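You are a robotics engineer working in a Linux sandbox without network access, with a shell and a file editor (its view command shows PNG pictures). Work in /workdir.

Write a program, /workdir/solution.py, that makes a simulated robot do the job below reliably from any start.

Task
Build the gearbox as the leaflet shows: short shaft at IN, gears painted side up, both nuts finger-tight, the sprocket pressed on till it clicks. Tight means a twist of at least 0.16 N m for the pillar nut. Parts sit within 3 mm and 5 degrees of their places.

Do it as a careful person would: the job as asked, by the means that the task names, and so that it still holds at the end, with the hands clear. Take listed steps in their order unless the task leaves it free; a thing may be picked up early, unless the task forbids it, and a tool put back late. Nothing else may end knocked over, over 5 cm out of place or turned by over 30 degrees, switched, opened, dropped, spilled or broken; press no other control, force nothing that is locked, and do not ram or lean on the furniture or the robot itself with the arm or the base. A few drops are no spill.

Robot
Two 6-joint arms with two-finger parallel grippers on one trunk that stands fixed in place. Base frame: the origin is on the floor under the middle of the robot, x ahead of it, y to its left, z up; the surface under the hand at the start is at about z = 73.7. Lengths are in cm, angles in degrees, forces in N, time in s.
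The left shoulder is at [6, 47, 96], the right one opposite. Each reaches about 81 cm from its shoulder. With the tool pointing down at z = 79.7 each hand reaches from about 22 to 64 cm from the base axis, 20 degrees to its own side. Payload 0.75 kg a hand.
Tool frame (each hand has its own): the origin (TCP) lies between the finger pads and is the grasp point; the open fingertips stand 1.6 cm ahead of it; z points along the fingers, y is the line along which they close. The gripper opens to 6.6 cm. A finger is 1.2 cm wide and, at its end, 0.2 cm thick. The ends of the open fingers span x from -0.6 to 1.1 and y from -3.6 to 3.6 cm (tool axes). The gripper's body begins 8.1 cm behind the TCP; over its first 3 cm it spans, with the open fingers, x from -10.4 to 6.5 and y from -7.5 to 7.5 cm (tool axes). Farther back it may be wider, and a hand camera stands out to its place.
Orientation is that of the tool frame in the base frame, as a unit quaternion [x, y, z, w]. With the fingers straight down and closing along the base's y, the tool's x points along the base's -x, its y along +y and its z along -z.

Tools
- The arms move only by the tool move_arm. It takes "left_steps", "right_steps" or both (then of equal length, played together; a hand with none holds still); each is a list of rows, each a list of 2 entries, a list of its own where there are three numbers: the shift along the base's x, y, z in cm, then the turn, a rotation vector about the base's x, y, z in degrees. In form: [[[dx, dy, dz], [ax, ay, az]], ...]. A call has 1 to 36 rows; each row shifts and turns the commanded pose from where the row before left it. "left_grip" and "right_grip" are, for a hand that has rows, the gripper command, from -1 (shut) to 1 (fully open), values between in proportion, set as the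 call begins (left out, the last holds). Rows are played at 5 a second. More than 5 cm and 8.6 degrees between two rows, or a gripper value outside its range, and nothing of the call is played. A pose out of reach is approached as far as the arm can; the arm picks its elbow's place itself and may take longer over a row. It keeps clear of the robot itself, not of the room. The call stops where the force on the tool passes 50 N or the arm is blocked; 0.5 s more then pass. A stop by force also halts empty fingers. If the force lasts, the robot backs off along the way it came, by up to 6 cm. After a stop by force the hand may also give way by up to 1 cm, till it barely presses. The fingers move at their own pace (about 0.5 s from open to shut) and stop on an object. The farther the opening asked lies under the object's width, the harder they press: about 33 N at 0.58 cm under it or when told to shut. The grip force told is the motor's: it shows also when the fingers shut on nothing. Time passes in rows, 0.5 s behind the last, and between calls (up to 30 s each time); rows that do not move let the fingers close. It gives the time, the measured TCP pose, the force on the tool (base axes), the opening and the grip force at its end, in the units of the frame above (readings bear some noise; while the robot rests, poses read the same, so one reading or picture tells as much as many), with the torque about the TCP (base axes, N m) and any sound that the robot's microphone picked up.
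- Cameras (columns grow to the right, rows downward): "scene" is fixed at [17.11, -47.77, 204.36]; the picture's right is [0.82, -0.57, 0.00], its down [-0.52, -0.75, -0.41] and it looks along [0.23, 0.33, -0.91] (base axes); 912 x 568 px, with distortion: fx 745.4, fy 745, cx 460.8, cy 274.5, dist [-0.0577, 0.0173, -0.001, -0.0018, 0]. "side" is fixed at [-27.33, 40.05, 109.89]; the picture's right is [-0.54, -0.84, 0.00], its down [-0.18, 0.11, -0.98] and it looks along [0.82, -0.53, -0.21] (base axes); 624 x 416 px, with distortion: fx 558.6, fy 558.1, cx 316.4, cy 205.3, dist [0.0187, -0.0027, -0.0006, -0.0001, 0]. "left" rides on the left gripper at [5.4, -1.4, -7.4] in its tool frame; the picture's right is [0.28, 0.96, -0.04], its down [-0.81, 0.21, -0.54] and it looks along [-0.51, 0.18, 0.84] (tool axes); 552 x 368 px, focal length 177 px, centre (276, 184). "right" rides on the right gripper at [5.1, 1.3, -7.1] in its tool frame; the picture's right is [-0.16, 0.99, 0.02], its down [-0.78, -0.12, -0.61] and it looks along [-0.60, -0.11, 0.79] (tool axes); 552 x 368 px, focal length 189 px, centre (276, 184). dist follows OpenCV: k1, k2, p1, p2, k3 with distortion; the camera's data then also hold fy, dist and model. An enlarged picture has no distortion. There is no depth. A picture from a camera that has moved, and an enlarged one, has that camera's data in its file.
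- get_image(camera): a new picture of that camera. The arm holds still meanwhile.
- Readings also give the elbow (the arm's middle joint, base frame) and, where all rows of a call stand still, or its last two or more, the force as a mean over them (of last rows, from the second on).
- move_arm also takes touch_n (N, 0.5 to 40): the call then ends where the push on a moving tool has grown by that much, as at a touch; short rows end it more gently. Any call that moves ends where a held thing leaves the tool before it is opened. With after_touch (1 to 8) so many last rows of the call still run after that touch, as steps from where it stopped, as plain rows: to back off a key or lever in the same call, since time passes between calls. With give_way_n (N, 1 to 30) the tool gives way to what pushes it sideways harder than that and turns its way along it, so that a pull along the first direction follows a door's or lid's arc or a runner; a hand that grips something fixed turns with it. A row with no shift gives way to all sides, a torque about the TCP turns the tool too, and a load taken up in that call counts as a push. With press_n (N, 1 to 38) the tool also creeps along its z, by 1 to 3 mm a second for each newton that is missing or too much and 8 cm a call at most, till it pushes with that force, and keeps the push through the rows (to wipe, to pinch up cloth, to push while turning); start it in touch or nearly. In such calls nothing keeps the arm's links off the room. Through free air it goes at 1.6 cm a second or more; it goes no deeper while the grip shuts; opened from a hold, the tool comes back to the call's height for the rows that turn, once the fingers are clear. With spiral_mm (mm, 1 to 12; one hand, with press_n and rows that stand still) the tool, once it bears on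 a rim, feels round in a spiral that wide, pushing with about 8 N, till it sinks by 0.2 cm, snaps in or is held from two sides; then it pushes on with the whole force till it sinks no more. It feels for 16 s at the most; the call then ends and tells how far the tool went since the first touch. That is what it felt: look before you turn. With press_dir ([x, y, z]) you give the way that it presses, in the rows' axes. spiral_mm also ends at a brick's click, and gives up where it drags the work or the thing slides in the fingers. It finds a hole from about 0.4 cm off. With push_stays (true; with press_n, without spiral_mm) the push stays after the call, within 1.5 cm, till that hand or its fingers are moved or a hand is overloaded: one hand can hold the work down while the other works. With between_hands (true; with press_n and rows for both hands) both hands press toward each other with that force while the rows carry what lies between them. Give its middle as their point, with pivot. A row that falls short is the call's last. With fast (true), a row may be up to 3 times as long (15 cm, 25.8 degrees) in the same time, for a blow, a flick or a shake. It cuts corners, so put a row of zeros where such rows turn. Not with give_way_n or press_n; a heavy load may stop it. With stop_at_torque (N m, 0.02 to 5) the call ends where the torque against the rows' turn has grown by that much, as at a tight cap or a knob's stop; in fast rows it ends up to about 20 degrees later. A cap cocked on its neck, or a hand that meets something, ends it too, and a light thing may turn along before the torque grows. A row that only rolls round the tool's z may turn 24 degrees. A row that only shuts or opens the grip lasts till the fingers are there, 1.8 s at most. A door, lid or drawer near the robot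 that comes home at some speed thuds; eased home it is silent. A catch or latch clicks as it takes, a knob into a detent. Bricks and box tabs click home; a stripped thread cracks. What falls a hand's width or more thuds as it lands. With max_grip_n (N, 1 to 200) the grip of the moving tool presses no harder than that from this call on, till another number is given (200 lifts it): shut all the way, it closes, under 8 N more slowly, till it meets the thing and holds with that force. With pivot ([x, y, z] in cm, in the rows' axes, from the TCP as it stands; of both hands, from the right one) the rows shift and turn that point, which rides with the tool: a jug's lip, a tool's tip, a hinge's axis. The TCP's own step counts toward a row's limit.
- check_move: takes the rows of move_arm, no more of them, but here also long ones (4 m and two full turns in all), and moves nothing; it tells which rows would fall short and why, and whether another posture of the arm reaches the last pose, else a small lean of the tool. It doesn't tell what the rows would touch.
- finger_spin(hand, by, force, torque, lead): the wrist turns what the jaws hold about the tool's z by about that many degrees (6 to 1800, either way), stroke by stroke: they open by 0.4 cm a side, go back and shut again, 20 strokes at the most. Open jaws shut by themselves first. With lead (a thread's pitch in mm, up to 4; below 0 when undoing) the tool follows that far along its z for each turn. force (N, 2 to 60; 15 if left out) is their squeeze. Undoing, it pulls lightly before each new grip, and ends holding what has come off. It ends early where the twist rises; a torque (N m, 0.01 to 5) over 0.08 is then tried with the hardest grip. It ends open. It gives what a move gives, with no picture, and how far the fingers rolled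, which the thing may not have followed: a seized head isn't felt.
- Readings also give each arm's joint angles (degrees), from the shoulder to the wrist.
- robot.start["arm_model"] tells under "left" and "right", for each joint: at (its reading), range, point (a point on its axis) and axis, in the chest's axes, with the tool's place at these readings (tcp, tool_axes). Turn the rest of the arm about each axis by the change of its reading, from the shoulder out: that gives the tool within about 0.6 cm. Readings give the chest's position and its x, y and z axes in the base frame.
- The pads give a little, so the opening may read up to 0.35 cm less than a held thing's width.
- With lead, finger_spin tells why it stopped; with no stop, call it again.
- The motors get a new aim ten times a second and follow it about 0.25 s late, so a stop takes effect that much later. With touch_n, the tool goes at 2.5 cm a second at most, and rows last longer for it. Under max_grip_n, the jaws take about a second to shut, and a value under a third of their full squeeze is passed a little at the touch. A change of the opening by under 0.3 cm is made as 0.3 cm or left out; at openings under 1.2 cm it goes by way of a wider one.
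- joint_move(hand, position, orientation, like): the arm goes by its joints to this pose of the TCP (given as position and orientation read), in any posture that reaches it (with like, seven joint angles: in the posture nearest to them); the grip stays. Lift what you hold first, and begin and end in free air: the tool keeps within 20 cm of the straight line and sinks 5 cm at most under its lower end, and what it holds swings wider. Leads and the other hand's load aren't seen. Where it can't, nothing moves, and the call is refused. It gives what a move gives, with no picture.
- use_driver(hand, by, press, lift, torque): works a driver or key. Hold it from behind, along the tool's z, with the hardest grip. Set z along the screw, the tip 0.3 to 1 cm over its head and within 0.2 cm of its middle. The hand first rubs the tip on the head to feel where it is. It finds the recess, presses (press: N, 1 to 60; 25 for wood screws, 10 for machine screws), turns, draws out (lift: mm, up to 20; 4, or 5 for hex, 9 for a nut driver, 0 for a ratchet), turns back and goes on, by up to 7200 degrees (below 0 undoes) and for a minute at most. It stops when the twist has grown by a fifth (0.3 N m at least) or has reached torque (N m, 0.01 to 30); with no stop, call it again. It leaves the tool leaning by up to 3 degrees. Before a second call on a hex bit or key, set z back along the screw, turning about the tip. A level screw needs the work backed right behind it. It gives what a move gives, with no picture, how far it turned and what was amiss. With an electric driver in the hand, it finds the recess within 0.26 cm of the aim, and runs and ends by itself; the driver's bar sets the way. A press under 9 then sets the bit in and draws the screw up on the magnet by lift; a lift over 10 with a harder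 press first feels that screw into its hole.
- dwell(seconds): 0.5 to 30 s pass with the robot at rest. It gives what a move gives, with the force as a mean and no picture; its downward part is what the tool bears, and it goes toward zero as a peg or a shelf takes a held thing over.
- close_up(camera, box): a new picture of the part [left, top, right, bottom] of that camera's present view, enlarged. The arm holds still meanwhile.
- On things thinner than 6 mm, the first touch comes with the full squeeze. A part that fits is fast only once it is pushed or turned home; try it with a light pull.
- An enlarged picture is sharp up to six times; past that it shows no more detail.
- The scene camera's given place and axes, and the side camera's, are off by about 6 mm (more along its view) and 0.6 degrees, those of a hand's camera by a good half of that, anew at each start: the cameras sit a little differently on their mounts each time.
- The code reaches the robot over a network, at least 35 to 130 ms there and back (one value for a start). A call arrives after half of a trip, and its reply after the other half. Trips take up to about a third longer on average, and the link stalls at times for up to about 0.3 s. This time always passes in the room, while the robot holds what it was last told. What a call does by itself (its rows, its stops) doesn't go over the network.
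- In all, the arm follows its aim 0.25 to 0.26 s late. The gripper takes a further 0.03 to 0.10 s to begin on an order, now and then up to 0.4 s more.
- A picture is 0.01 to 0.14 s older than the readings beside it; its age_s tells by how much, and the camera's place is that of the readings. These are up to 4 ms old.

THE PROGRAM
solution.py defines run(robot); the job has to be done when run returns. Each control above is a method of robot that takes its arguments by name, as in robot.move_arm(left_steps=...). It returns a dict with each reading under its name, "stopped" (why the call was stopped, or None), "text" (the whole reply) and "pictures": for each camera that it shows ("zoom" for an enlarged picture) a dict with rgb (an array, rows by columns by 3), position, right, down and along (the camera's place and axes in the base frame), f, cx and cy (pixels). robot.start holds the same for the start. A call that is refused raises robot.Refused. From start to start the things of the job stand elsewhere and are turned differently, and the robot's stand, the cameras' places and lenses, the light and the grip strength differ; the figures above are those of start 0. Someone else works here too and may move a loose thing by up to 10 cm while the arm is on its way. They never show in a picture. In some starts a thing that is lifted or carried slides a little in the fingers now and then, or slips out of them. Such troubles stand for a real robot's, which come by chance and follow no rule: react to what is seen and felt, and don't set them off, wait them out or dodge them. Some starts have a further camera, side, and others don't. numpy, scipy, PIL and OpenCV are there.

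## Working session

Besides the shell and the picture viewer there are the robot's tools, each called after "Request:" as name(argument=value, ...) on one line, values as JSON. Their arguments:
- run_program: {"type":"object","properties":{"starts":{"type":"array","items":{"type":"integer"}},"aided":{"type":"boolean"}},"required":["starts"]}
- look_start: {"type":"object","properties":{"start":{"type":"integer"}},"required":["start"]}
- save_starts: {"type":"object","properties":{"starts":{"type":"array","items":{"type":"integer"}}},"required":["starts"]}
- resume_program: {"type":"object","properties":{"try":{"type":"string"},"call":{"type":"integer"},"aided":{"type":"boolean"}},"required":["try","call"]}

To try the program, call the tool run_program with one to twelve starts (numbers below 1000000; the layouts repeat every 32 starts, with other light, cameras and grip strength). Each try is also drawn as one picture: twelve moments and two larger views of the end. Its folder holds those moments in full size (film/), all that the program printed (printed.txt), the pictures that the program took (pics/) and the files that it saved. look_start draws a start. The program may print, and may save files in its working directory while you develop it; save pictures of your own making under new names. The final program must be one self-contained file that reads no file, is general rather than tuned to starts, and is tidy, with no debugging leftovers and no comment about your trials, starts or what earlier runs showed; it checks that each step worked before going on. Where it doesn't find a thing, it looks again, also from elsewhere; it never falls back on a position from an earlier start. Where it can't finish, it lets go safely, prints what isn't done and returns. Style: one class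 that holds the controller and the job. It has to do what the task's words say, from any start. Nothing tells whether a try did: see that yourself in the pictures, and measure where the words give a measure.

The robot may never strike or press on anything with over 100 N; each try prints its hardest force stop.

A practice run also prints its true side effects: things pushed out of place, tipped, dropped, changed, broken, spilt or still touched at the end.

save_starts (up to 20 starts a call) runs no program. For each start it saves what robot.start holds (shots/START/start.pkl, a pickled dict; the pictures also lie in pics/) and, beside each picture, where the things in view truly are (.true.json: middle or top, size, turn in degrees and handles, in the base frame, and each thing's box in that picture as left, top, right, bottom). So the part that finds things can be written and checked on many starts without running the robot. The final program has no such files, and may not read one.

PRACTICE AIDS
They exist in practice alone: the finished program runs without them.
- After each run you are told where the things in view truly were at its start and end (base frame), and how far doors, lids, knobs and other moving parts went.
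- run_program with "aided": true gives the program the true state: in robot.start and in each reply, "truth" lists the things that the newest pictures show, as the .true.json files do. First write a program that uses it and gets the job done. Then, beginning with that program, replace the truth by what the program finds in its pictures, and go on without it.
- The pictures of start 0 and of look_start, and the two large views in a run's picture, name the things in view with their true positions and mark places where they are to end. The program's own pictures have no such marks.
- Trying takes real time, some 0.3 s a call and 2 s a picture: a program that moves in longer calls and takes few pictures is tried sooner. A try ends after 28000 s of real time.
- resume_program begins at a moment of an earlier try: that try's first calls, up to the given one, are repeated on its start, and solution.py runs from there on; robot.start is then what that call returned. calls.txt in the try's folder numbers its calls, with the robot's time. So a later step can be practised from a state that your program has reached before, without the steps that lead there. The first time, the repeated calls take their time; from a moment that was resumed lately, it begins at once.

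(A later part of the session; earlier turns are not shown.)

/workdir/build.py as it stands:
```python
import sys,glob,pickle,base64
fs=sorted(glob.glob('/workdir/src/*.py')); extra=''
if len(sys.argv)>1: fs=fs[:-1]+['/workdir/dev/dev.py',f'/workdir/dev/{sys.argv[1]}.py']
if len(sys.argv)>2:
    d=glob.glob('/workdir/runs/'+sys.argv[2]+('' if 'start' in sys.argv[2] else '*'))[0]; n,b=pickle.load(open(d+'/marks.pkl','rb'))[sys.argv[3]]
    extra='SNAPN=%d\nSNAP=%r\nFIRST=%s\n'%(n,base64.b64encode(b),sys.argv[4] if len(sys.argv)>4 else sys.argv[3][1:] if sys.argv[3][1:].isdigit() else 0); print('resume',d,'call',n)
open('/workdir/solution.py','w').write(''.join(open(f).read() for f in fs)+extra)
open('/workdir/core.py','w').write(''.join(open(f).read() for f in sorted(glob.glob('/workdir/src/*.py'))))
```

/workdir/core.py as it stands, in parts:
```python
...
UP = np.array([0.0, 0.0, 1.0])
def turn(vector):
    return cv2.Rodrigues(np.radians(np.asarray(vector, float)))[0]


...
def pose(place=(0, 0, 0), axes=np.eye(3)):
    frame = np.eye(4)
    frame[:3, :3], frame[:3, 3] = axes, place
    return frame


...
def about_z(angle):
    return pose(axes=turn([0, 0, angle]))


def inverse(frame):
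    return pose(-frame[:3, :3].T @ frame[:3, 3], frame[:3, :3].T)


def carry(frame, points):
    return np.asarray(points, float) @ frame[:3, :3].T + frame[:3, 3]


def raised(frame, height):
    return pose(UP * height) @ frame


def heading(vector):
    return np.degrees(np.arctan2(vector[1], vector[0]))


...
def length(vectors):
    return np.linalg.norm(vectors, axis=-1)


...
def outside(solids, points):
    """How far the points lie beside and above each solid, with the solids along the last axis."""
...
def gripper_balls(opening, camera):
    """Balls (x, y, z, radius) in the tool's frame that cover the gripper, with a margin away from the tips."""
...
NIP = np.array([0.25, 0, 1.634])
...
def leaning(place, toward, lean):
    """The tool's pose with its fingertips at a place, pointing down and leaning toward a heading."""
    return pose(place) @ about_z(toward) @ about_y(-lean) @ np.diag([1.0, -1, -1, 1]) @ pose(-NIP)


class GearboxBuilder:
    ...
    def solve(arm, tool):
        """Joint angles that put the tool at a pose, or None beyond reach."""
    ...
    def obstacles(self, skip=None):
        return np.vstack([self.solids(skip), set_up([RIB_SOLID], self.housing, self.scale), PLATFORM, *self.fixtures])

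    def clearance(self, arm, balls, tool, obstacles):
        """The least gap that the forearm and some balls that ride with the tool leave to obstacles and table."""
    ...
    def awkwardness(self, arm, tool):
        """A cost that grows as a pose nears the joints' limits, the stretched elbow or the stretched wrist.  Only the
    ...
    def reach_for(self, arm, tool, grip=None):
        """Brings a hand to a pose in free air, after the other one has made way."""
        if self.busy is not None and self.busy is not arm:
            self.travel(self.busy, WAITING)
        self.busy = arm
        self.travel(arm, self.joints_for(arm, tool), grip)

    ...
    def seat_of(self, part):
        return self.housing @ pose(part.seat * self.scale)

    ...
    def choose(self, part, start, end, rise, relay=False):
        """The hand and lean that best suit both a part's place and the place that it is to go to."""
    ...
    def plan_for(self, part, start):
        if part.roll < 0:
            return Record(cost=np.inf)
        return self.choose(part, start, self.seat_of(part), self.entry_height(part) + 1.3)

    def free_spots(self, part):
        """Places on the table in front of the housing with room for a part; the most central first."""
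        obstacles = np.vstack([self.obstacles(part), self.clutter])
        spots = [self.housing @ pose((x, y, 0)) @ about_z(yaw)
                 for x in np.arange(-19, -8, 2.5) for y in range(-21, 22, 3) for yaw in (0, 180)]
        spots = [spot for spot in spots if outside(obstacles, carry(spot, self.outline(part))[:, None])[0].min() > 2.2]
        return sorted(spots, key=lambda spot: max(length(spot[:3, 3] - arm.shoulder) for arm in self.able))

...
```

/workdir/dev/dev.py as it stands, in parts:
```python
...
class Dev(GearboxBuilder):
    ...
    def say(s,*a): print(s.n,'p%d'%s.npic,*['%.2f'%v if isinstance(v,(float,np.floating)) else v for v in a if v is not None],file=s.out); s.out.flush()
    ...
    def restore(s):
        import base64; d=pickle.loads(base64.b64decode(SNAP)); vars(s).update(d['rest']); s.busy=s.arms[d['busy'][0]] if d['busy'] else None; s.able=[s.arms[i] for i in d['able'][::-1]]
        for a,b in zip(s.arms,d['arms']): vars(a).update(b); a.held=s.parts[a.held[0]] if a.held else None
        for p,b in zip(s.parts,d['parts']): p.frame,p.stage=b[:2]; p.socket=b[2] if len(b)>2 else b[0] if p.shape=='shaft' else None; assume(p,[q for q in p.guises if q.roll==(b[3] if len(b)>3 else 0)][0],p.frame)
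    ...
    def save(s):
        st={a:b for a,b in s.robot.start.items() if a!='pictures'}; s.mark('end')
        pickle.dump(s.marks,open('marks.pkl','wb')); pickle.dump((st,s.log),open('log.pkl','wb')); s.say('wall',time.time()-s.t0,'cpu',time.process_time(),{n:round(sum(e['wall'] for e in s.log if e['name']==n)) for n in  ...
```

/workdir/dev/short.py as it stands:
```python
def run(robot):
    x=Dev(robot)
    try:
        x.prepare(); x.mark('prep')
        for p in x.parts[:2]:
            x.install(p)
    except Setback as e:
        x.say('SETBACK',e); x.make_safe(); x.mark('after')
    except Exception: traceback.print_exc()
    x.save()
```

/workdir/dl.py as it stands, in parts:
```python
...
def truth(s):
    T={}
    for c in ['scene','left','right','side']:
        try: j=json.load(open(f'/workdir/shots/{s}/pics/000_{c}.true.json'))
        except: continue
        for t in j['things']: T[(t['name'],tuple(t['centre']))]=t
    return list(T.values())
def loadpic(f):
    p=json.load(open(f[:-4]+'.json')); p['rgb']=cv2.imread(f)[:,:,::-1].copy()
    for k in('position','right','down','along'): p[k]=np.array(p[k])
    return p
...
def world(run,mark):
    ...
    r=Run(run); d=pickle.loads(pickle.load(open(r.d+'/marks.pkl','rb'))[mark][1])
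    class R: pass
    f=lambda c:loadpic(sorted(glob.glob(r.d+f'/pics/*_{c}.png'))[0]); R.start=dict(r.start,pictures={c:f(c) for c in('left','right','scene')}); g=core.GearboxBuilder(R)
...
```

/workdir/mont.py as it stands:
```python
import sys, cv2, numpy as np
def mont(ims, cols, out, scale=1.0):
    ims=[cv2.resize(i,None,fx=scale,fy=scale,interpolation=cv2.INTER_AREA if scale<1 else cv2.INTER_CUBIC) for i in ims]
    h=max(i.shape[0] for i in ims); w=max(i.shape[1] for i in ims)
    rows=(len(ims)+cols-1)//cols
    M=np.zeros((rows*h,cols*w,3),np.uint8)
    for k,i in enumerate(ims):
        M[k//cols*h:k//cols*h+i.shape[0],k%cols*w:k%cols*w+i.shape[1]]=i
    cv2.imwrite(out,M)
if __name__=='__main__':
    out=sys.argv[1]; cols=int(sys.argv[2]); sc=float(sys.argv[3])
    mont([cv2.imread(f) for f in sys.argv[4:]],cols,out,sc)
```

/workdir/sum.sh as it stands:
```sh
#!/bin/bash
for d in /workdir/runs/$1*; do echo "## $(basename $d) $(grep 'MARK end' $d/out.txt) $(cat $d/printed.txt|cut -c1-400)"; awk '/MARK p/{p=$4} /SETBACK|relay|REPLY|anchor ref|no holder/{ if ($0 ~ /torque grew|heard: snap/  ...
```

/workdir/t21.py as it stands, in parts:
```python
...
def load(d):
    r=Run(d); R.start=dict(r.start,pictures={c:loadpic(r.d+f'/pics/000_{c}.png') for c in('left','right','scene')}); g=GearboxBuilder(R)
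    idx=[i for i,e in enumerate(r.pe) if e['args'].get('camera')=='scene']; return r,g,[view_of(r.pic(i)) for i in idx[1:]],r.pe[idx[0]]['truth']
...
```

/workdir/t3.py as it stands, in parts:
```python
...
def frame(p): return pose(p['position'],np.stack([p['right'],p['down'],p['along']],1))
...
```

Request:
run_program(starts=[26,29,30], aided=true)

```text
start 26: the program ran to its end; ended at 231 s after 133 calls; force stops 0; side effects: none; picture: runs/032_start26/film.png
truly, at the start (base frame, cm): short shaft middle [57.5, 20.9, 78.6], turned -80.0 degrees; long shaft middle [58.5, 15.4, 79.4], turned -80.0 degrees; small red gear middle [60.2, -22.5, 74.7], turned -158.0 degrees; large red gear middle [65.1, -27.5, 74.7], turned -131.0 degrees; large yellow gear middle [42.7, 10.8, 74.7], turned -71.0 degrees; small yellow gear middle [37.0, 14.8, 74.7], turned -134.0 degrees; small blue gear middle [52.5, 25.0, 74.7], turned -176.0 degrees; large blue gear middle [54.6, -17.2, 74.7], turned 35.0 degrees; ball bearing middle [49.4, 17.2, 74.7], turned -145.0 degrees; ball bearing middle [41.8, -17.2, 74.7], turned -149.0 degrees; bearing plate middle [41.0, -3.3, 74.6], turned 102.0 degrees; pillar nut middle [62.7, -3.8, 74.7], turned 26.0 degrees; pillar nut middle [29.1, 18.0, 74.7], turned 104.0 degrees; chain sprocket middle [44.3, -23.0, 74.8], turned 31.0 degrees; oil pipe middle [46.2, -42.8, 77.5], turned -80.0 degrees; tappet bucket middle [57.5, -36.8, 75.4], turned -102.0 degrees
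truly, at the end (base frame, cm): short shaft middle [53.9, 0.7, 79.2], turned -75.0 degrees; long shaft middle [54.6, -3.4, 80.0], turned -71.0 degrees; small red gear middle [60.2, -22.5, 74.7], turned -158.0 degrees; large red gear middle [65.1, -27.5, 74.7], turned -131.0 degrees; large yellow gear middle [42.7, 10.8, 74.7], turned -71.0 degrees; small yellow gear middle [37.0, 14.8, 74.7], turned -134.0 degrees; small blue gear middle [52.5, 25.0, 74.7], turned -176.0 degrees; large blue gear middle [54.6, -17.2, 74.7], turned 35.0 degrees; ball bearing middle [49.4, 17.2, 74.7], turned -145.0 degrees; ball bearing middle [41.8, -17.2, 74.7], turned -149.0 degrees; bearing plate middle [41.0, -3.3, 74.6], turned 102.0 degrees; pillar nut middle [62.7, -3.8, 74.7], turned 26.0 degrees; pillar nut middle [29.1, 18.0, 74.7], turned 104.0 degrees; chain sprocket middle [44.3, -23.0, 74.8], turned 31.0 degrees; gearbox leaflet middle [80.7, 6.0, 87.5], turned -85.0 degrees; oil pipe middle [46.2, -42.8, 77.5], turned -80.0 degrees

start 29: the program ran to its end; ended at 222 s after 110 calls; force stops 0; side effects: none; picture: runs/032_start29/film.png
truly, at the start (base frame, cm): short shaft middle [52.3, 9.3, 77.4], turned -98.0 degrees; long shaft middle [51.6, 4.0, 78.2], turned -98.0 degrees; small red gear middle [49.3, -25.3, 73.7], turned 170.0 degrees; large red gear middle [41.6, 3.5, 73.7], turned -176.0 degrees; large yellow gear middle [35.7, -38.8, 73.7], turned -99.0 degrees; small yellow gear middle [33.8, -28.4, 73.7], turned 114.0 degrees; small blue gear middle [39.4, -29.3, 73.7], turned 90.0 degrees; large blue gear middle [33.4, -7.3, 73.7], turned -142.0 degrees; ball bearing middle [52.0, -2.2, 73.7], turned 78.0 degrees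; ball bearing middle [32.7, 3.5, 73.7], turned 178.0 degrees; bearing plate middle [23.8, -5.0, 73.6], turned -105.0 degrees; pillar nut middle [24.7, 13.6, 73.7], turned 143.0 degrees; pillar nut middle [48.9, -37.1, 73.7], turned -73.0 degrees; chain sprocket middle [34.6, 14.1, 73.8], turned 145.0 degrees; tappet bucket middle [44.2, -47.6, 74.5], turned -146.0 degrees; tappet bucket middle [33.9, -47.5, 74.5], turned -102.0 degrees
truly, at the end (base frame, cm): short shaft middle [42.8, -8.8, 78.0], turned -102.0 degrees; long shaft middle [51.5, 4.0, 78.2], turned -101.0 degrees; small red gear middle [49.3, -25.3, 73.7], turned 170.0 degrees; large red gear middle [41.6, 3.5, 73.7], turned -176.0 degrees; large yellow gear middle [35.7, -38.8, 73.7], turned -99.0 degrees; small yellow gear middle [33.8, -28.4, 73.7], turned 114.0 degrees; small blue gear middle [39.4, -29.3, 73.7], turned 90.0 degrees; large blue gear middle [33.4, -7.3, 73.7], turned -142.0 degrees; ball bearing middle [52.0, -2.2, 73.7], turned 78.0 degrees; ball bearing middle [32.7, 3.5, 73.7], turned 178.0 degrees; bearing plate middle [23.8, -5.0, 73.6], turned -105.0 degrees; pillar nut middle [24.7, 13.6, 73.7], turned 143.0 degrees; pillar nut middle [48.9, -37.1, 73.7], turned -73.0 degrees; chain sprocket middle [34.6, 14.1, 73.8], turned 145.0 degrees; gearbox leaflet middle [66.5, -13.4, 86.7], turned -90.0 degrees; orange plug lead middle [51.8, 46.5, 73.4]

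start 30: the program ran to its end; ended at 216 s after 127 calls; force stops 0; side effects: none; picture: runs/032_start30/film.png
truly, at the start (base frame, cm): short shaft middle [53.9, 29.9, 78.5], turned -90.0 degrees; long shaft middle [53.9, 24.7, 79.3], turned -90.0 degrees; small red gear middle [47.3, -17.6, 74.9], turned 170.0 degrees; large red gear middle [37.9, 6.3, 74.9], turned -42.0 degrees; large yellow gear middle [41.6, -21.1, 74.9], turned -154.0 degrees; small yellow gear middle [50.7, 35.3, 74.9], turned 15.0 degrees; small blue gear middle [55.8, 20.0, 74.9], turned 38.0 degrees; large blue gear middle [56.2, -9.6, 74.9], turned -117.0 degrees; ball bearing middle [55.6, 1.6, 74.9], turned -56.0 degrees; ball bearing middle [34.5, -7.1, 74.9], turned -28.0 degrees; bearing plate middle [28.5, 20.5, 74.8], turned 81.0 degrees; pillar nut middle [35.1, 16.4, 74.9], turned 47.0 degrees; pillar nut middle [34.1, 32.2, 74.9], turned 105.0 degrees; chain sprocket middle [45.0, 29.3, 75.0], turned -74.0 degrees; oil pipe middle [31.8, -30.7, 77.4], turned -90.0 degrees; tappet bucket middle [47.7, -25.6, 75.6], turned -92.0 degrees
truly, at the end (base frame, cm): short shaft middle [46.9, 10.8, 79.1], turned -101.0 degrees; long shaft middle [46.9, 6.9, 79.8], turned -100.0 degrees; small red gear middle [47.3, -17.6, 74.9], turned 170.0 degrees; large red gear middle [37.9, 6.3, 74.9], turned -42.0 degrees; large yellow gear middle [41.6, -21.1, 74.9], turned -154.0 degrees; small yellow gear middle [50.7, 35.3, 74.9], turned 15.0 degrees; small blue gear middle [55.8, 20.0, 74.9], turned 38.0 degrees; large blue gear middle [56.2, -9.6, 74.9], turned -117.0 degrees; ball bearing middle [55.6, 1.6, 74.9], turned -56.0 degrees; ball bearing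 middle [34.5, -7.1, 74.9], turned -28.0 degrees; bearing plate middle [28.5, 20.5, 74.8], turned 81.0 degrees; pillar nut middle [35.1, 16.4, 74.9], turned 47.0 degrees; pillar nut middle [34.1, 32.2, 74.9], turned 105.0 degrees; chain sprocket middle [45.0, 29.3, 75.0], turned -74.0 degrees; gearbox leaflet middle [74.6, 7.8, 88.5], turned -84.0 degrees; camshaft middle [30.7, -49.8, 77.9], turned -90.0 degrees
```

```bash
cd /workdir && ./sum.sh 032; tail -n 12 runs/032_start29/out.txt | cut -c1-200; grep -h "left the tool" -B6 runs/02[3-9]*/out.txt runs/032*/out.txt | grep "=====\|left the tool" | cut -c1-90 | head -50
cat > t43.py <<'E'
import dl,core,numpy as np,sys,time
from core import *
r,g=dl.world('032_start26','prep'); g.note=lambda *a:0
nut=max(g.parts[11:13],key=lambda p:p.frame[0,3]); print(nut.frame[:3,3],(inverse(g.housing)@nut.frame)[:3,3],g.scale)
obs=g.obstacles(nut)
for arm in g.arms:
    balls=np.vstack([gripper_balls(o,arm.mount[:3,3]) for o in (1.5,2.3)])
    for side in (-30,-20,-10,0,10,20,30):
        best=[]
        for lean in range(-64,66,2):
            for h in range(0,360,3):
                t=leaning(carry(nut.frame,UP*.7),h,lean)@pose(NIP,turn([side,0,0]))@pose(-NIP)
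                a=g.awkwardness(arm,t)
                if a<np.inf: best.append((round(min(g.clearance(arm,balls,raised(t,z),obs) for z in(0,1.5,3)),2),round(a,1),lean,h))
        best.sort(reverse=True); print(arm.hand,side,[tuple(map(float,b)) for b in best[:3]])
E
python3 t43.py
```

```text
## 032_start26 133 p69 MARK end t=230 
## 032_start29 110 p62 MARK end t=221 
   p1 108 p62 REPLY stopped in row 7 (right hand): the held thing left the tool []
## 032_start30 127 p69 MARK end t=215 
102 p60 refine 1.10 30 [0.   0.   8.35] 1.20
105 p62 housing right 0.88 205 [ 0.04 -0.07 -0.05] [-0.31 -0.7   0.  ]
105 p62 learn 0.6 [ 42.88 -10.75  73.04] 0.9459
105 p62 spot long shaft 0 0.65 0.68 110 [51.86  4.07 73.58] [ 0.01 -0.    0.08]
106 p62 at grasp [ 0.05  0.   -0.06] [ 0.08  0.38 -0.86 -0.23  0.5   0.11]
107 p62 gripped 1.04 1.14
108 p62 REPLY stopped in row 7 (right hand): the held thing left the tool; the commanded pose is now the measured one []
108 p62 SETBACK stopped in row 7 (right hand): the held thing left the tool; the commanded pose is now the measured one
108 p62 MARK safe108 t=218
110 p62 MARK after t=221
110 p62 MARK end t=221
110 p62 wall 244.87 cpu 48.00 {'get_image': 20, 'close_up': 19, 'move_arm': 145, 'joint_move': 2}
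540 p233 REPLY stopped in row 5 (left hand): the held thing left the tool; the commanded p
540 p233 SETBACK stopped in row 5 (left hand): the held thing left the tool; the commanded
479 p221 REPLY stopped in row 4 (left hand): the held thing left the tool; the commanded p
479 p221 SETBACK stopped in row 4 (left hand): the held thing left the tool; the commanded
481 p213 REPLY stopped in row 4 (left hand): the held thing left the tool; the commanded p
481 p213 SETBACK stopped in row 4 (left hand): the held thing left the tool; the commanded
168 p86 REPLY stopped in row 6 (right hand): the held thing left the tool; the commanded p
168 p86 SETBACK stopped in row 6 (right hand): the held thing left the tool; the commanded
264 p131 REPLY stopped in row 7 (right hand): the held thing left the tool; the commanded 
264 p131 SETBACK stopped in row 7 (right hand): the held thing left the tool; the commande
208 p100 REPLY stopped in row 5 (right hand): the held thing left the tool; the commanded 
208 p100 SETBACK stopped in row 5 (right hand): the held thing left the tool; the commande
155 p84 REPLY stopped in row 6 (left hand): the held thing left the tool; the commanded po
155 p84 SETBACK stopped in row 6 (left hand): the held thing left the tool; the commanded 
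696 p239 REPLY stopped in row 3 (right hand): the held thing left the tool; the commanded 
696 p239 SETBACK stopped in row 3 (right hand): the held thing left the tool; the commande
704 p215 REPLY stopped in row 9 (right hand): the held thing left the tool; the commanded 
704 p215 SETBACK stopped in row 9 (right hand): the held thing left the tool; the commande
722 p219 REPLY stopped in row 8 (right hand): the held thing left the tool; the commanded 
722 p219 SETBACK stopped in row 8 (right hand): the held thing left the tool; the commande
740 p223 REPLY stopped in row 4 (right hand): the held thing left the tool; the commanded 
740 p223 SETBACK stopped in row 4 (right hand): the held thing left the tool; the commande
761 p227 REPLY stopped in row 7 (right hand): the held thing left the tool; the commanded 
761 p227 SETBACK stopped in row 7 (right hand): the held thing left the tool; the commande
775 p231 REPLY stopped in row 15 (right hand): the held thing left the tool; the commanded
775 p231 SETBACK stopped in row 15 (right hand): the held thing left the tool; the command
213 p99 REPLY stopped in row 6 (left hand): the held thing left the tool; the commanded po
213 p99 SETBACK stopped in row 6 (left hand): the held thing left the tool; the commanded 
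231 p112 REPLY stopped in row 8 (left hand): the held thing left the tool; the commanded p
231 p112 SETBACK stopped in row 8 (left hand): the held thing left the tool; the commanded
103 p60 REPLY stopped in row 7 (left hand): the held thing left the tool; the commanded po
103 p60 SETBACK stopped in row 7 (left hand): the held thing left the tool; the commanded 
136 p79 REPLY stopped in row 7 (left hand): the held thing left the tool; the commanded po
136 p79 SETBACK stopped in row 7 (left hand): the held thing left the tool; the commanded 
759 p271 REPLY stopped in row 5 (right hand): the held thing left the tool; the commanded 
759 p271 SETBACK stopped in row 5 (right hand): the held thing left the tool; the commande
279 p135 REPLY stopped in row 5 (right hand): the held thing left the tool; the commanded 
279 p135 SETBACK stopped in row 5 (right hand): the held thing left the tool; the commande
193 p93 REPLY stopped in row 20 (right hand): the held thing left the tool; the commanded 
193 p93 SETBACK stopped in row 20 (right hand): the held thing left the tool; the commande
197 p98 REPLY stopped in row 4 (left hand): the held thing left the tool; the commanded po
197 p98 SETBACK stopped in row 4 (left hand): the held thing left the tool; the commanded 
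108 p62 REPLY stopped in row 7 (right hand): the held thing left the tool; the commanded p
108 p62 SETBACK stopped in row 7 (right hand): the held thing left the tool; the commandedTraceback (most recent call last):
  File "/workdir/t43.py", line 3, in <module>
    r,g=dl.world('032_start26','prep'); g.note=lambda *a:0
        ~~~~~~~~^^^^^^^^^^^^^^^^^^^^^^
  File "/workdir/dl.py", line 56, in world
    f=lambda c:loadpic(sorted(glob.glob(r.d+f'/pics/*_{c}.png'))[0]); R.start=dict(r.start,pictures={c:f(c) for c in('left','right','scene')}); g=core.GearboxBuilder(R)
                                                                                                                                                  ~~~~~~~~~~~~~~~~~~~^^^
  File "/workdir/core.py", line 534, in __init__
    self.mishaps = (Setback, robot.Refused, ValueError)
                             ^^^^^^^^^^^^^
AttributeError: type object 'R' has no attribute 'Refused'
```

```bash
cd /workdir && sed -i 's/class R: pass/class R: Refused=KeyError/' dl.py && time python3 t43.py
```

```text
[62.38 -4.28 74.04] [ 7.8  -3.92  0.  ] 0.9926863647609216
left -30 []
left -20 []
left -10 []
left 0 []
left 10 []
left 20 []
left 30 []
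right -30 [(-0.75, 12.1, -20.0, 174.0), (-0.77, 10.9, -22.0, 174.0), (-0.82, 12.1, -18.0, 168.0)]
right -20 [(-1.03, 12.2, -36.0, 210.0), (-1.13, 12.2, -28.0, 189.0), (-1.19, 11.8, -28.0, 186.0)]
right -10 [(-1.19, 11.9, -54.0, 237.0), (-1.25, 11.5, -36.0, 216.0), (-1.26, 12.1, -36.0, 219.0)]
right 0 [(-1.26, 11.4, -36.0, 228.0), (-1.3, 11.4, 34.0, 48.0), (-1.33, 15.9, 32.0, 42.0)]
right 10 [(-1.29, 12.7, -32.0, 240.0), (-1.29, 11.7, 34.0, 36.0), (-1.34, 12.1, 34.0, 33.0)]
right 20 [(-1.04, 15.4, 28.0, 12.0), (-1.06, 12.2, 34.0, 30.0), (-1.13, 12.5, 32.0, 24.0)]
right 30 [(-0.82, 15.0, 28.0, 12.0), (-0.87, 12.9, 22.0, 0.0), (-0.87, 11.7, 30.0, 15.0)]
real	0m27.405s
user	0m27.088s
sys	0m0.112s
```

```bash
cd /workdir && cat > t43.py <<'E'
import dl,core,numpy as np,sys,time
from core import *
r,g=dl.world('032_start26','prep'); g.note=lambda *a:0
nut=max(g.parts[11:13],key=lambda p:p.frame[0,3]); arm=g.arms[1]
print(arm.limits.T,arm.errors)
obs=g.obstacles(nut)
balls=np.vstack([gripper_balls(o,arm.mount[:3,3]) for o in (1.5,2.3)])
def worst(t):
    p=carry(t,balls[:,:3]); b,u=outside(obs,p[:,None]); gap=np.hypot(np.maximum(b,0),np.maximum(u,0))+np.minimum(np.maximum(b,u),0)-balls[:,3:]
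    i,j=np.unravel_index(gap.argmin(),gap.shape); return round(gap[i,j],2),balls[i].round(1),j,carry(inverse(g.housing),p[i]).round(1)
for h in range(0,360,10):
    ok=[]
    for lean in range(-70,72,2):
        t=leaning(carry(nut.frame,UP*.7),h,lean)
        if g.awkwardness(arm,t)<np.inf: ok.append((lean,worst(t)))
    if ok: b=max(ok,key=lambda o:o[1][0]); print(h,ok[0][0],ok[-1][0],b[0],*b[1],g.solve(arm,leaning(carry(nut.frame,UP*.7),h,b[0])).round())
E
python3 t43.py
```

```text
[[-175. -104.    2. -175. -105. -175.]
 [ 175.   70.  178.  175.  126.  175.]] [ 0.17  0.17  0.19 -1.66  1.14  0.97  0.   -0.01 -0.1  -0.02 -0.05  0.  ]
10 40 70 42 -1.84 [-1.6  3.2 -6.8  1.6] 4 [ 0.8 -7.2  5.7] [  44.   69.   42.  -37.   38. -123.]
20 36 70 36 -1.66 [-1.8  0.9 -9.2  1.7] 4 [ 0.1 -6.3  8.3] [  41.   68.   40.  -19.   39. -148.]
30 34 62 34 -1.83 [  0.   0. -13.   4.] 6 [-0.  -6.9 12.7] [  39.   68.   40.   -8.   39. -167.]
40 38 68 46 -2.0 [-1.8 -0.9 -9.2  1.7] 4 [-0.6 -7.9  6.7] [ 36.  62.  59.  11.  14. 167.]
50 34 70 34 -1.52 [-1.6 -2.7 -9.2  1.7] 6 [ 0.3 -6.9  8.6] [ 34.  69.  38.  13.  41. 157.]
60 38 70 38 -1.71 [-1.4 -4.6 -9.2  1.7] 4 [-0.8 -7.2  8.2] [ 32.  69.  40.  27.  40. 136.]
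70 50 60 50 -1.94 [-10.1  -1.2 -10.9   1.7] 25 [ -1.2 -17.5   0.8] [ 28.  69.  45.  56.  38. 101.]
190 -70 -42 -44 -1.87 [ 1.6 -2.7 -9.2  1.7] 4 [-0.7 -6.7  7.5] [ 44.  68.  43. -40.  37.  60.]
200 -70 -36 -36 -1.35 [  0.   0. -13.   4.] 6 [-0.4 -5.5 12.7] [ 41.  70.  37. -19.  41.  31.]
210 -62 -34 -34 -1.53 [  0.   0. -13.   4.] 6 [ 0.3 -6.8 13. ] [39. 69. 37. -7. 41. 13.]
220 -64 -34 -34 -1.71 [ 5.8  1.1 -7.5  1.9] 4 [-1.1 -8.   5.2] [37. 69. 38.  3. 40. -5.]
230 -70 -36 -36 -1.39 [ 1.6  2.7 -9.2  1.7] 6 [ 0.4 -6.8  8.7] [ 34.  68.  39.  15.  38. -24.]
240 -70 -40 -40 -1.68 [ 1.4  4.6 -9.2  1.7] 4 [-0.7 -7.1  8.2] [ 32.  69.  41.  30.  38. -46.]
250 -60 -50 -52 -1.21 [-1.4  4.6 -9.2  1.7] 4 [ 0.1 -8.2  8.7] [ 28.  69.  46.  60.  38. -83.]
```

```bash
cd /workdir && cat > t43.py <<'E'
import dl,core,numpy as np,sys,time
from core import *
r,g=dl.world('032_start26','prep'); g.note=lambda *a:0
nut=max(g.parts[11:13],key=lambda p:p.frame[0,3]); arm=g.arms[1]
obs=g.obstacles(nut)
balls=np.vstack([gripper_balls(o,arm.mount[:3,3]) for o in (1.5,2.3)])
def worst(t):
    p=carry(t,balls[:,:3]); b,u=outside(obs,p[:,None]); gap=np.hypot(np.maximum(b,0),np.maximum(u,0))+np.minimum(np.maximum(b,u),0)-balls[:,3:]
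    i,j=np.unravel_index(gap.argmin(),gap.shape); return round(gap[i,j],2),balls[i].round(1),j,carry(inverse(g.housing),p[i]).round(1)
def L(P,h,lean,bank): return pose(P)@about_z(h)@pose(axes=turn([bank,0,0]))@leaning((0,0,0),0,lean)
for off in ((0,0,.7),(-.25,-.2,.9)):
  for bank in (-60,-45,-35,-25,-15,0,15,25,35,45,60):
    ok=[]
    for h in range(0,360,4):
      for lean in range(-70,72,2):
        t=L(nut.frame[:3,3]+off,h,lean,bank)
        if length(t[:2,3]-20*t[:2,2]-arm.shoulder[:2])<60 and g.awkwardness(arm,t)<np.inf: ok.append((g.clearance(arm,balls,t,obs),h,lean,t))
    b=max(ok,key=lambda o:o[0]); print(bank,b[1],b[2],*worst(b[3]),g.solve(arm,b[3]).round())
E
time python3 t43.py
```

```text
-60 168 -14 -1.42 [ 5.8  1.1 -7.5  1.9] 4 [-1.5 -6.8  5.4] [ 29.  66.  59.  93.  29. -29.]
-45 208 -38 -1.07 [ 1.6 -3.2 -4.8  1.6] 8 [  4.7 -10.5   1.5] [ 27.  70.  48.  70.  37. -34.]
-35 176 -18 -0.91 [ 1.6 -2.8 -4.8  1.6] 2 [ 3.4 -8.6  3.8] [33. 68. 41. 25. 37. 27.]
-25 192 -28 -0.9 [ 5.8  1.1 -7.5  1.9] 4 [-1.3 -5.7  6.1] [34. 68. 41. 16. 37. 18.]
-15 224 -38 -1.08 [ 1.6  2.7 -9.2  1.7] 4 [ 1.1 -7.8  8.8] [ 31.  69.  39.  32.  40. -26.]
0 228 -36 -1.26 [ 1.6  2.7 -9.2  1.7] 4 [ 0.3 -6.5  8.7] [ 35.  68.  40.  13.  37. -21.]
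15 24 30 -1.11 [  0.   0. -13.   4.] 6 [ 1.3 -9.  12.8] [  35.   69.   37.   11.   42. -171.]
25 16 26 -0.86 [ -3.5  -1.2 -11.5   1.7] 6 [-0.9 -8.2 10.4] [  33.   70.   37.   20.   42. -168.]
35 20 28 -0.45 [-1.6  2.8 -4.8  1.6] 1 [ 4.2 -9.7  3.1] [ 30.  69.  42.  41.  39. 173.]
45 12 24 -0.63 [-1.6  2.8 -4.8  1.6] 1 [ 3.8 -9.7  2.4] [ 28.  69.  46.  56.  38. 169.]
60 336 -4 -1.29 [ 0.   3.2 -4.8  1.6] 8 [  4.1 -10.    1.2] [ 27.  70.  51.  80.  38. 169.]
-60 172 -16 -1.36 [ 1.2 -6.5 -9.2  1.7] 25 [  0.2 -14.4   0.3] [ 28.  66.  59.  92.  31. -31.]
-45 204 -34 -0.97 [ 5.8  1.1 -7.5  1.9] 4 [-1.3 -8.9  4.8] [ 27.  69.  48.  65.  37. -28.]
-35 164 -10 -0.64 [ 1.6 -2.6 -2.2  0.2] 34 [ 4.  -7.   2.3] [33. 69. 39. 22. 41. 39.]
-25 180 -22 -0.74 [ 1.8 -0.9 -9.2  1.7] 4 [ 1.3 -8.   9.1] [35. 69. 36.  9. 43. 35.]
-15 200 -30 -0.96 [ 5.8  1.1 -7.5  1.9] 4 [-1.6 -6.2  6.2] [36. 68. 38.  7. 41. 16.]
0 252 -50 -1.02 [-1.4  4.6 -9.2  1.7] 6 [ 0.1 -8.4  9.2] [ 28.  70.  44.  55.  41. -79.]
15 20 28 -0.92 [  0.   0. -13.   4.] 6 [ 1.2 -8.7 13.3] [  36.   69.   36.    8.   44. -165.]
25 16 26 -0.7 [-1.8 -0.9 -9.2  1.7] 6 [ 1.3 -7.8  9.3] [  33.   68.   40.   21.   41. -169.]
35 8 20 -0.44 [-1.8  2.5 -3.   0.2] 1 [ 3.9 -8.1  2.4] [  31.   69.   40.   33.   42. -170.]
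45 12 22 -0.41 [-2.1  1.3 -3.8  0.3] 2 [ 3.5 -8.1  2.9] [ 28.  69.  44.  54.  41. 171.]
60 348 6 -1.16 [ 0.   3.2 -4.8  1.6] 8 [  4.1 -10.4   1.4] [ 27.  69.  53.  81.  38. 162.]
real	0m37.573s
user	0m37.041s
sys	0m0.166s
```

```bash
cd /workdir && cat > t44.py <<'E'
import dl,core,numpy as np,sys,time
from core import *
r,g=dl.world('032_start29','prep'); g.note=lambda *a:0
p=g.parts[10]; print(p.frame[:3,3],heading(p.frame[:3,1]))
obs=g.obstacles(p)
def L(P,h,lean,bank): return pose(P)@about_z(h)@pose(axes=turn([bank,0,0]))@leaning((0,0,0),0,lean)
for arm in g.arms:
  balls=np.vstack([gripper_balls(o,arm.mount[:3,3]) for o in (4,4.8)])
  for h in heading(p.frame[:3,1])+np.array([0,180]):
    for off,bank in ((0,0),(2,0),(-2,0),(0,6),(0,-6)):
      o=[]
      for lean in (-40,-25,-15,-8,0,5,10,17,24,30,40):
        t=L(carry(p.frame,(0,off,.5)),h,lean,bank)
        if g.awkwardness(arm,t)<np.inf: o.append('%d:%.1f(%.0f)'%(lean,g.clearance(arm,balls,t,obs),g.awkwardness(arm,t)))
      print(arm.hand,round(h),off,bank,*o)
E
python3 t44.py
cat > t45.py <<'E'
import dl,numpy as np,glob,re,pickle,core
from core import *
# all layouts: housing pose + parts, from dev runs' first snapshot
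L={}
for d in sorted(glob.glob('runs/0[23]*')):
    try: m=pickle.load(open(d+'/marks.pkl','rb'))
    except: continue
    k='prep' if 'prep' in m else 'p0' if 'p0' in m else None
    if k: L[int(d.split('start')[1].split('_')[0])%32]=(d,k)
print(sorted(L)); pickle.dump(L,open('tmp/layouts.pkl','wb'))
for s in range(32):
    T=[t for t in dl.truth(s) if t['name']=='bearing plate']
    if T and T[0]['centre'][0]<31: print(s,T[0]['centre'],T[0]['yaw'],end='; ')
E
python3 t45.py
```

```text
[24.19 -5.14 73.1 ] -105.16363945587088
left -105 0 0 -8:-0.9(1) 0:-0.7(0) 5:-0.5(0) 10:-0.5(0) 17:-0.4(0) 24:-0.3(0) 30:-0.1(0) 40:0.3(0)
left -105 2 0 -8:-0.9(11) 0:-0.7(1) 5:-0.7(0) 10:-0.8(0) 17:-0.8(0) 24:-0.8(0) 30:-0.6(0) 40:-0.2(0)
left -105 -2 0 -15:-1.3(2) -8:-0.9(1) 0:-0.5(0) 5:-0.3(0) 10:-0.1(0) 17:0.0(0) 24:0.2(0) 30:0.4(0) 40:0.9(0)
left -105 0 6 -15:-2.0(5) -8:-1.7(1) 0:-1.4(0) 5:-1.6(0) 10:-1.6(0) 17:-1.6(0) 24:-1.4(0) 30:-1.1(1) 40:-0.5(1)
left -105 0 -6 -8:-0.0(5) 0:0.4(1) 5:0.6(0) 10:0.7(0) 17:0.9(0) 24:1.0(0) 30:1.0(0) 40:1.0(0)
left 75 0 0 -40:0.2(1) -25:-0.3(1) -15:-0.4(1) -8:-0.5(1) 0:-0.7(1) 5:-0.8(1) 10:-1.1(4)
left 75 2 0 -40:-0.3(1) -25:-0.7(1) -15:-0.8(1) -8:-0.7(1) 0:-0.7(1) 5:-0.8(4)
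left 75 -2 0 -40:0.8(1) -25:0.2(1) -15:-0.0(1) -8:-0.2(1) 0:-0.5(1) 5:-0.8(1) 10:-1.1(1) 17:-1.6(12)
left 75 0 6 -40:1.1(1) -25:1.0(1) -15:0.8(1) -8:0.6(1) 0:0.3(1) 5:0.0(3)
left 75 0 -6 -40:-0.7(1) -25:-1.5(1) -15:-1.6(1) -8:-1.6(1) 0:-1.4(1) 5:-1.6(1) 10:-1.8(2)
right -105 0 0 -40:-3.3(2) -15:-1.3(1) -8:-0.9(1) 0:-0.7(1) 5:-0.5(1) 10:-0.5(1) 17:-0.4(1) 24:-0.3(1) 30:-0.1(2)
right -105 2 0 -40:-3.8(2) -15:-1.3(1) -8:-0.9(1) 0:-0.7(1) 5:-0.7(1) 10:-0.8(1) 17:-0.8(1) 24:-0.8(1) 30:-0.6(1) 40:-0.2(12)
right -105 -2 0 -40:-2.8(2) -25:-2.1(8) -15:-1.3(1) -8:-0.9(1) 0:-0.5(1) 5:-0.3(1) 10:-0.1(1) 17:0.0(1) 24:0.2(2) 30:0.4(12)
right -105 0 6 -15:-2.0(0) -8:-1.7(0) 0:-1.4(0) 5:-1.6(1) 10:-1.6(1) 17:-1.6(1) 24:-1.4(1) 30:-1.1(2)
right -105 0 -6 -40:-2.5(1) -25:-1.5(2) -15:-0.6(1) -8:-0.0(1) 0:0.4(1) 5:0.6(1) 10:0.7(1) 17:0.9(1) 24:1.0(1) 30:1.0(2)
right 75 0 0 17:-1.6(2) 40:-3.4(1)
right 75 2 0 10:-1.1(9) 17:-1.6(2) 40:-3.9(1)
right 75 -2 0 17:-1.6(3) 24:-2.2(5) 40:-2.9(1)
right 75 0 6 -8:0.6(4) 0:0.3(2) 5:0.0(1) 10:-0.3(1) 17:-0.9(0) 24:-1.6(2) 30:-2.1(5) 40:-2.6(0)
right 75 0 -6 17:-2.3(11)
[0, 1, 2, 3, 4, 5, 6, 7, 8, 9, 10, 11, 12, 13, 14, 15, 16, 17, 18, 19, 26, 29, 30]
2 [28.4, 21.6, 73.8] 69.0; 5 [28.7, 1.7, 74.5] 81.0; 11 [27.0, 10.6, 75.0] -67.0; 12 [25.4, 25.3, 74.4] -91.0; 13 [29.5, -3.7, 74.1] -104.0; 15 [28.4, -9.1, 73.9] 109.0; 23 [28.3, 7.2, 75.2] -96.0; 24 [23.1, 12.5, 74.3] 87.0; 29 [23.8, -5.0, 73.6] -105.0; 30 [28.5, 20.5, 74.8] 81.0; 31 [28.3, 5.2, 73.8] 106.0; 
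```

```bash
cd /workdir && python3 - <<'E'
import dl,glob,numpy as np,cv2
from mont import mont
fs=sorted(glob.glob('runs/030_start29/pics/*.png'),key=lambda f:int(f.split('/')[-1].split('_')[0]))
ims=[]
for f in fs:
    if 'left' in f or 'right' in f:
        p=dl.loadpic(f)
        if p['position'][0]<30 and p['position'][2]<90:
            print(f.split('/')[-1],p['position'],p['along']); ims.append(p['rgb'][:,:,::-1])
mont(ims[:6],3,'tmp/a.png',0.85)
E
python3 - <<'E'
import dl,core,numpy as np,sys,time
from core import *
r,g=dl.world('032_start29','prep'); g.note=print
for q in g.parts[:10]: q.frame,q.stage=g.seat_of(q),'fitted'
p=g.parts[10]
a=g.plan_for(p,p.frame); print(a.cost,a.arm.hand,a.lean)
for s in g.free_spots(p)[:36:3]:
    a=g.choose(p,p.frame,s,3.0,relay=True); b=g.plan_for(p,s); print(s[:2,3],round(a.cost,1),a.arm.hand,a.lean,round(b.cost,1))
E
```

```text
442_left.png [24.16 -4.06 86.53] [-0.08 -0.03 -1.  ]
478_left.png [24.37 -4.01 87.79] [-0.07 -0.03 -1.  ]
515_left.png [23.88 -4.43 87.46] [-0.06  0.01 -1.  ]
551_left.png [24.18 -4.01 88.28] [-0.07 -0.03 -1.  ]
587_left.png [24.17 -4.11 86.67] [-0.08 -0.03 -1.  ]
622_left.png [24.03 -4.12 86.83] [-0.08 -0.03 -1.  ]
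658_left.png [24.15 -4.11 86.7 ] [-0.08 -0.03 -1.  ]
694_left.png [24.09 -4.02 86.72] [-0.08 -0.03 -1.  ]
730_left.png [23.85 -4.77 87.91] [-0.06  0.02 -1.  ]
766_left.png [24.02 -4.15 86.68] [-0.08 -0.02 -1.  ]
802_left.png [24.28 -3.95 87.81] [-0.08 -0.02 -1.  ]
874_left.png [24.36 -3.2  88.17] [-0.11 -0.11 -0.99]
909_left.png [24.07 -4.11 86.66] [-0.08 -0.03 -1.  ]
4.722419656259719 left 40
[25.11  0.59] 4.3 left 40 5.0
[27.59  0.27] 2.8 left 35 2.1
[30.07 -0.04] 2.6 left 35 1.9
[27.22 -2.7 ] 2.8 left 35 2.1
[27.97  3.25] 2.7 left 35 1.7
[29.7  -3.01] 2.7 left 35 1.9
[ 29.19 -27.14] 8.6 right 30 1.4
[ 26.33 -29.8 ] 13.9 right 30 2.4
[ 31.29 -30.43] 8.6 right 30 1.5
```

View /workdir/tmp/a.png

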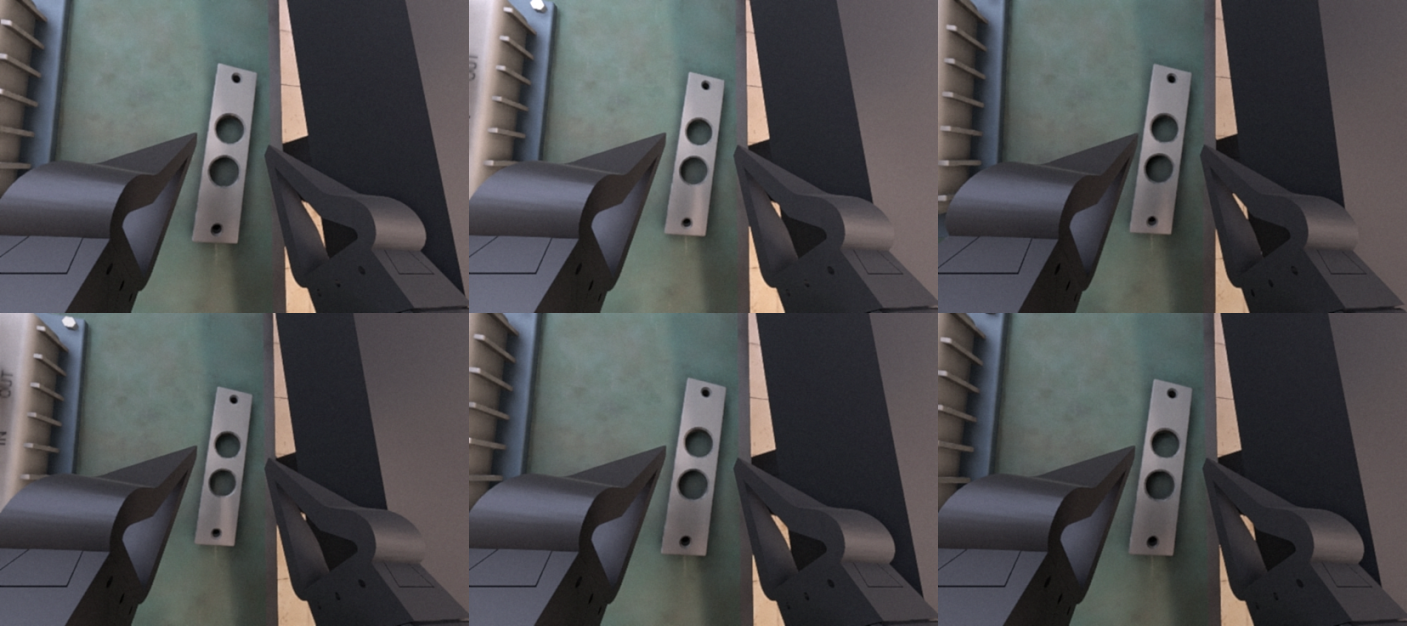

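```bash
cd /workdir; cat > dev/plat.py <<'E'
def run(robot):
    x=Dev(robot); data=[]
    try:
        x.restore()
        for arm,poses in ((x.arms[0],[(-105,35),(-90,30),(-90,10),(-120,20),(-60,30),(-30,30),(0,10),(0,-25),(90,-30)]),(x.arms[1],[(90,30),(60,20),(0,0)])):
            for h,lean in poses:
                t=leaning((36,arm.side*14,88),h,lean)
                if x.awkwardness(arm,t)==np.inf: continue
                x.reach_for(arm,t,grip=5.2)
                for z in (74,77):
                    rows=[[[0,0,z-88],[0,0,0]]]+[[[-.5,0,0],[0,0,0]]]*34
                    r=x.robot.check_move(**{arm.hand+'_steps':rows}); x.n+=1
                    data.append((arm.hand,h,lean,z,arm.command,r['text'])); x.say(arm.hand,h,lean,z,r['text'][:420])
    except Exception: traceback.print_exc()
    pickle.dump(data,open('plat.pkl','wb')); x.save()
E
python3 build.py plat 032_start29 prep
```

```text
resume /workdir/runs/032_start29 call 69
```

Request:
resume_program(try="runs/032_start29", call=69)

```text
start 29: the program ran to its end; ended at 212 s after 44 calls; force stops 0; side effects: none; picture: runs/033_start29/film.png
truly, at the start (base frame, cm): short shaft middle [52.3, 9.3, 77.4], turned -98.0 degrees; long shaft middle [51.6, 4.0, 78.2], turned -98.0 degrees; small red gear middle [49.3, -25.3, 73.7], turned 170.0 degrees; large red gear middle [41.6, 3.5, 73.7], turned -176.0 degrees; large yellow gear middle [35.7, -38.8, 73.7], turned -99.0 degrees; small yellow gear middle [33.8, -28.4, 73.7], turned 114.0 degrees; small blue gear middle [39.4, -29.3, 73.7], turned 90.0 degrees; large blue gear middle [33.4, -7.3, 73.7], turned -142.0 degrees; ball bearing middle [52.0, -2.2, 73.7], turned 78.0 degrees; ball bearing middle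 [32.7, 3.5, 73.7], turned 178.0 degrees; bearing plate middle [23.8, -5.0, 73.6], turned -105.0 degrees; pillar nut middle [24.7, 13.6, 73.7], turned 143.0 degrees; pillar nut middle [48.9, -37.1, 73.7], turned -73.0 degrees; chain sprocket middle [34.6, 14.1, 73.8], turned 145.0 degrees; tappet bucket middle [44.2, -47.6, 74.5], turned -146.0 degrees; tappet bucket middle [33.9, -47.5, 74.5], turned -102.0 degrees
truly, at the end (base frame, cm): short shaft middle [52.3, 9.3, 77.4], turned -98.0 degrees; long shaft middle [51.6, 4.0, 78.2], turned -98.0 degrees; small red gear middle [49.3, -25.3, 73.7], turned 170.0 degrees; large red gear middle [41.6, 3.5, 73.7], turned -176.0 degrees; large yellow gear middle [35.7, -38.8, 73.7], turned -99.0 degrees; small yellow gear middle [33.8, -28.4, 73.7], turned 114.0 degrees; small blue gear middle [39.4, -29.3, 73.7], turned 90.0 degrees; large blue gear middle [33.4, -7.3, 73.7], turned -142.0 degrees; ball bearing middle [52.0, -2.2, 73.7], turned 78.0 degrees; ball bearing middle [32.7, 3.5, 73.7], turned 178.0 degrees; bearing plate middle [23.8, -5.0, 73.6], turned -105.0 degrees; pillar nut middle [24.7, 13.6, 73.7], turned 143.0 degrees; pillar nut middle [48.9, -37.1, 73.7], turned -73.0 degrees; chain sprocket middle [34.6, 14.1, 73.8], turned 145.0 degrees; gearbox leaflet middle [66.5, -13.4, 86.7], turned -90.0 degrees; tappet bucket middle [33.9, -47.5, 74.5], turned -102.0 degrees
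```

```bash
cd /workdir && D=$(ls -d runs/* | tail -1); echo $D; head -c 2500 $D/out.txt
```

```text
runs/033_start29
72 p3 travel left 1 5.0
74 p3 left -105 35 74 left hand would fall short: row 25, 26, 27, 28, 29, 30, 31, 32, 33, 34, 35 (row 25: the arm would meet the robot's body; short by 0.6 cm and 0.0 degrees; no clear posture reaches the last pose from here)
75 p3 left -105 35 77 left hand would fall short: row 27, 28, 29, 30, 31, 32, 33, 34, 35 (row 27: the arm would meet the robot's body; short by 0.6 cm and 0.0 degrees; no clear posture reaches the last pose from here)
75 p3 travel left 1 5.0
77 p3 left -90 30 74 left hand would fall short: row 22, 23, 24, 25, 26, 27, 28, 29, 30, 31, 32, 33, 34, 35 (row 22: the arm would meet the robot's body; short by 0.6 cm and 0.0 degrees; no clear posture reaches the last pose from here)
78 p3 left -90 30 77 left hand would fall short: row 24, 25, 26, 27, 28, 29, 30, 31, 32, 33, 34, 35 (row 24: the arm would meet the robot's body; short by 0.7 cm and 0.0 degrees; no clear posture reaches the last pose from here)
78 p3 travel left 1 5.0
80 p3 left -90 10 74 left hand would fall short: row 23, 24, 25, 26, 27, 28, 29, 30, 31, 32, 33, 34, 35 (row 23: the arm would meet the robot's body; short by 0.7 cm and 0.0 degrees; no clear posture reaches the last pose from here)
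81 p3 left -90 10 77 left hand would fall short: row 27, 28, 29, 30, 31, 32, 33, 34, 35 (row 27: the arm would meet the robot's body; short by 0.5 cm and 0.0 degrees; no clear posture reaches the last pose from here)
81 p3 travel left 1 5.0
83 p3 left -120 20 74 left hand would fall short: row 28, 29, 30, 31, 32, 33, 34, 35 (row 28: the arm would meet the robot's body; short by 0.4 cm and 0.0 degrees; no clear posture reaches the last pose from here)
84 p3 left -120 20 77 left hand would fall short: row 30, 31, 32, 33, 34, 35 (row 30: the arm would meet the robot's body; short by 0.8 cm and 0.0 degrees; no clear posture reaches the last pose from here)
84 p3 travel left 1 5.0
86 p3 left -60 30 74 left hand would fall short: row 16, 17, 18, 19, 20, 21, 22, 23, 24, 25, 26, 27, 28, 29, 30, 31, 32, 33, 34, 35 (row 16: the arm would meet the robot's body; short by 0.4 cm and 0.0 degrees; no clear posture reaches the last pose from here)
87 p3 left -60 30 77 left hand would fall short: row 21, 22, 23, 24, 25, 26, 27, 28, 29, 30, 31, 32, 33, 34, 35 (row 21: joint 4 at its end (1 is at the shoulder); short by 0.7 cm and 1.0 degrees; no clear posture reaches the last pose from here)
87 p3 travel left 1 5.0
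91 p3 left -30 30 74 left hand would fall short: row 9, 10, 11, 12, 
```

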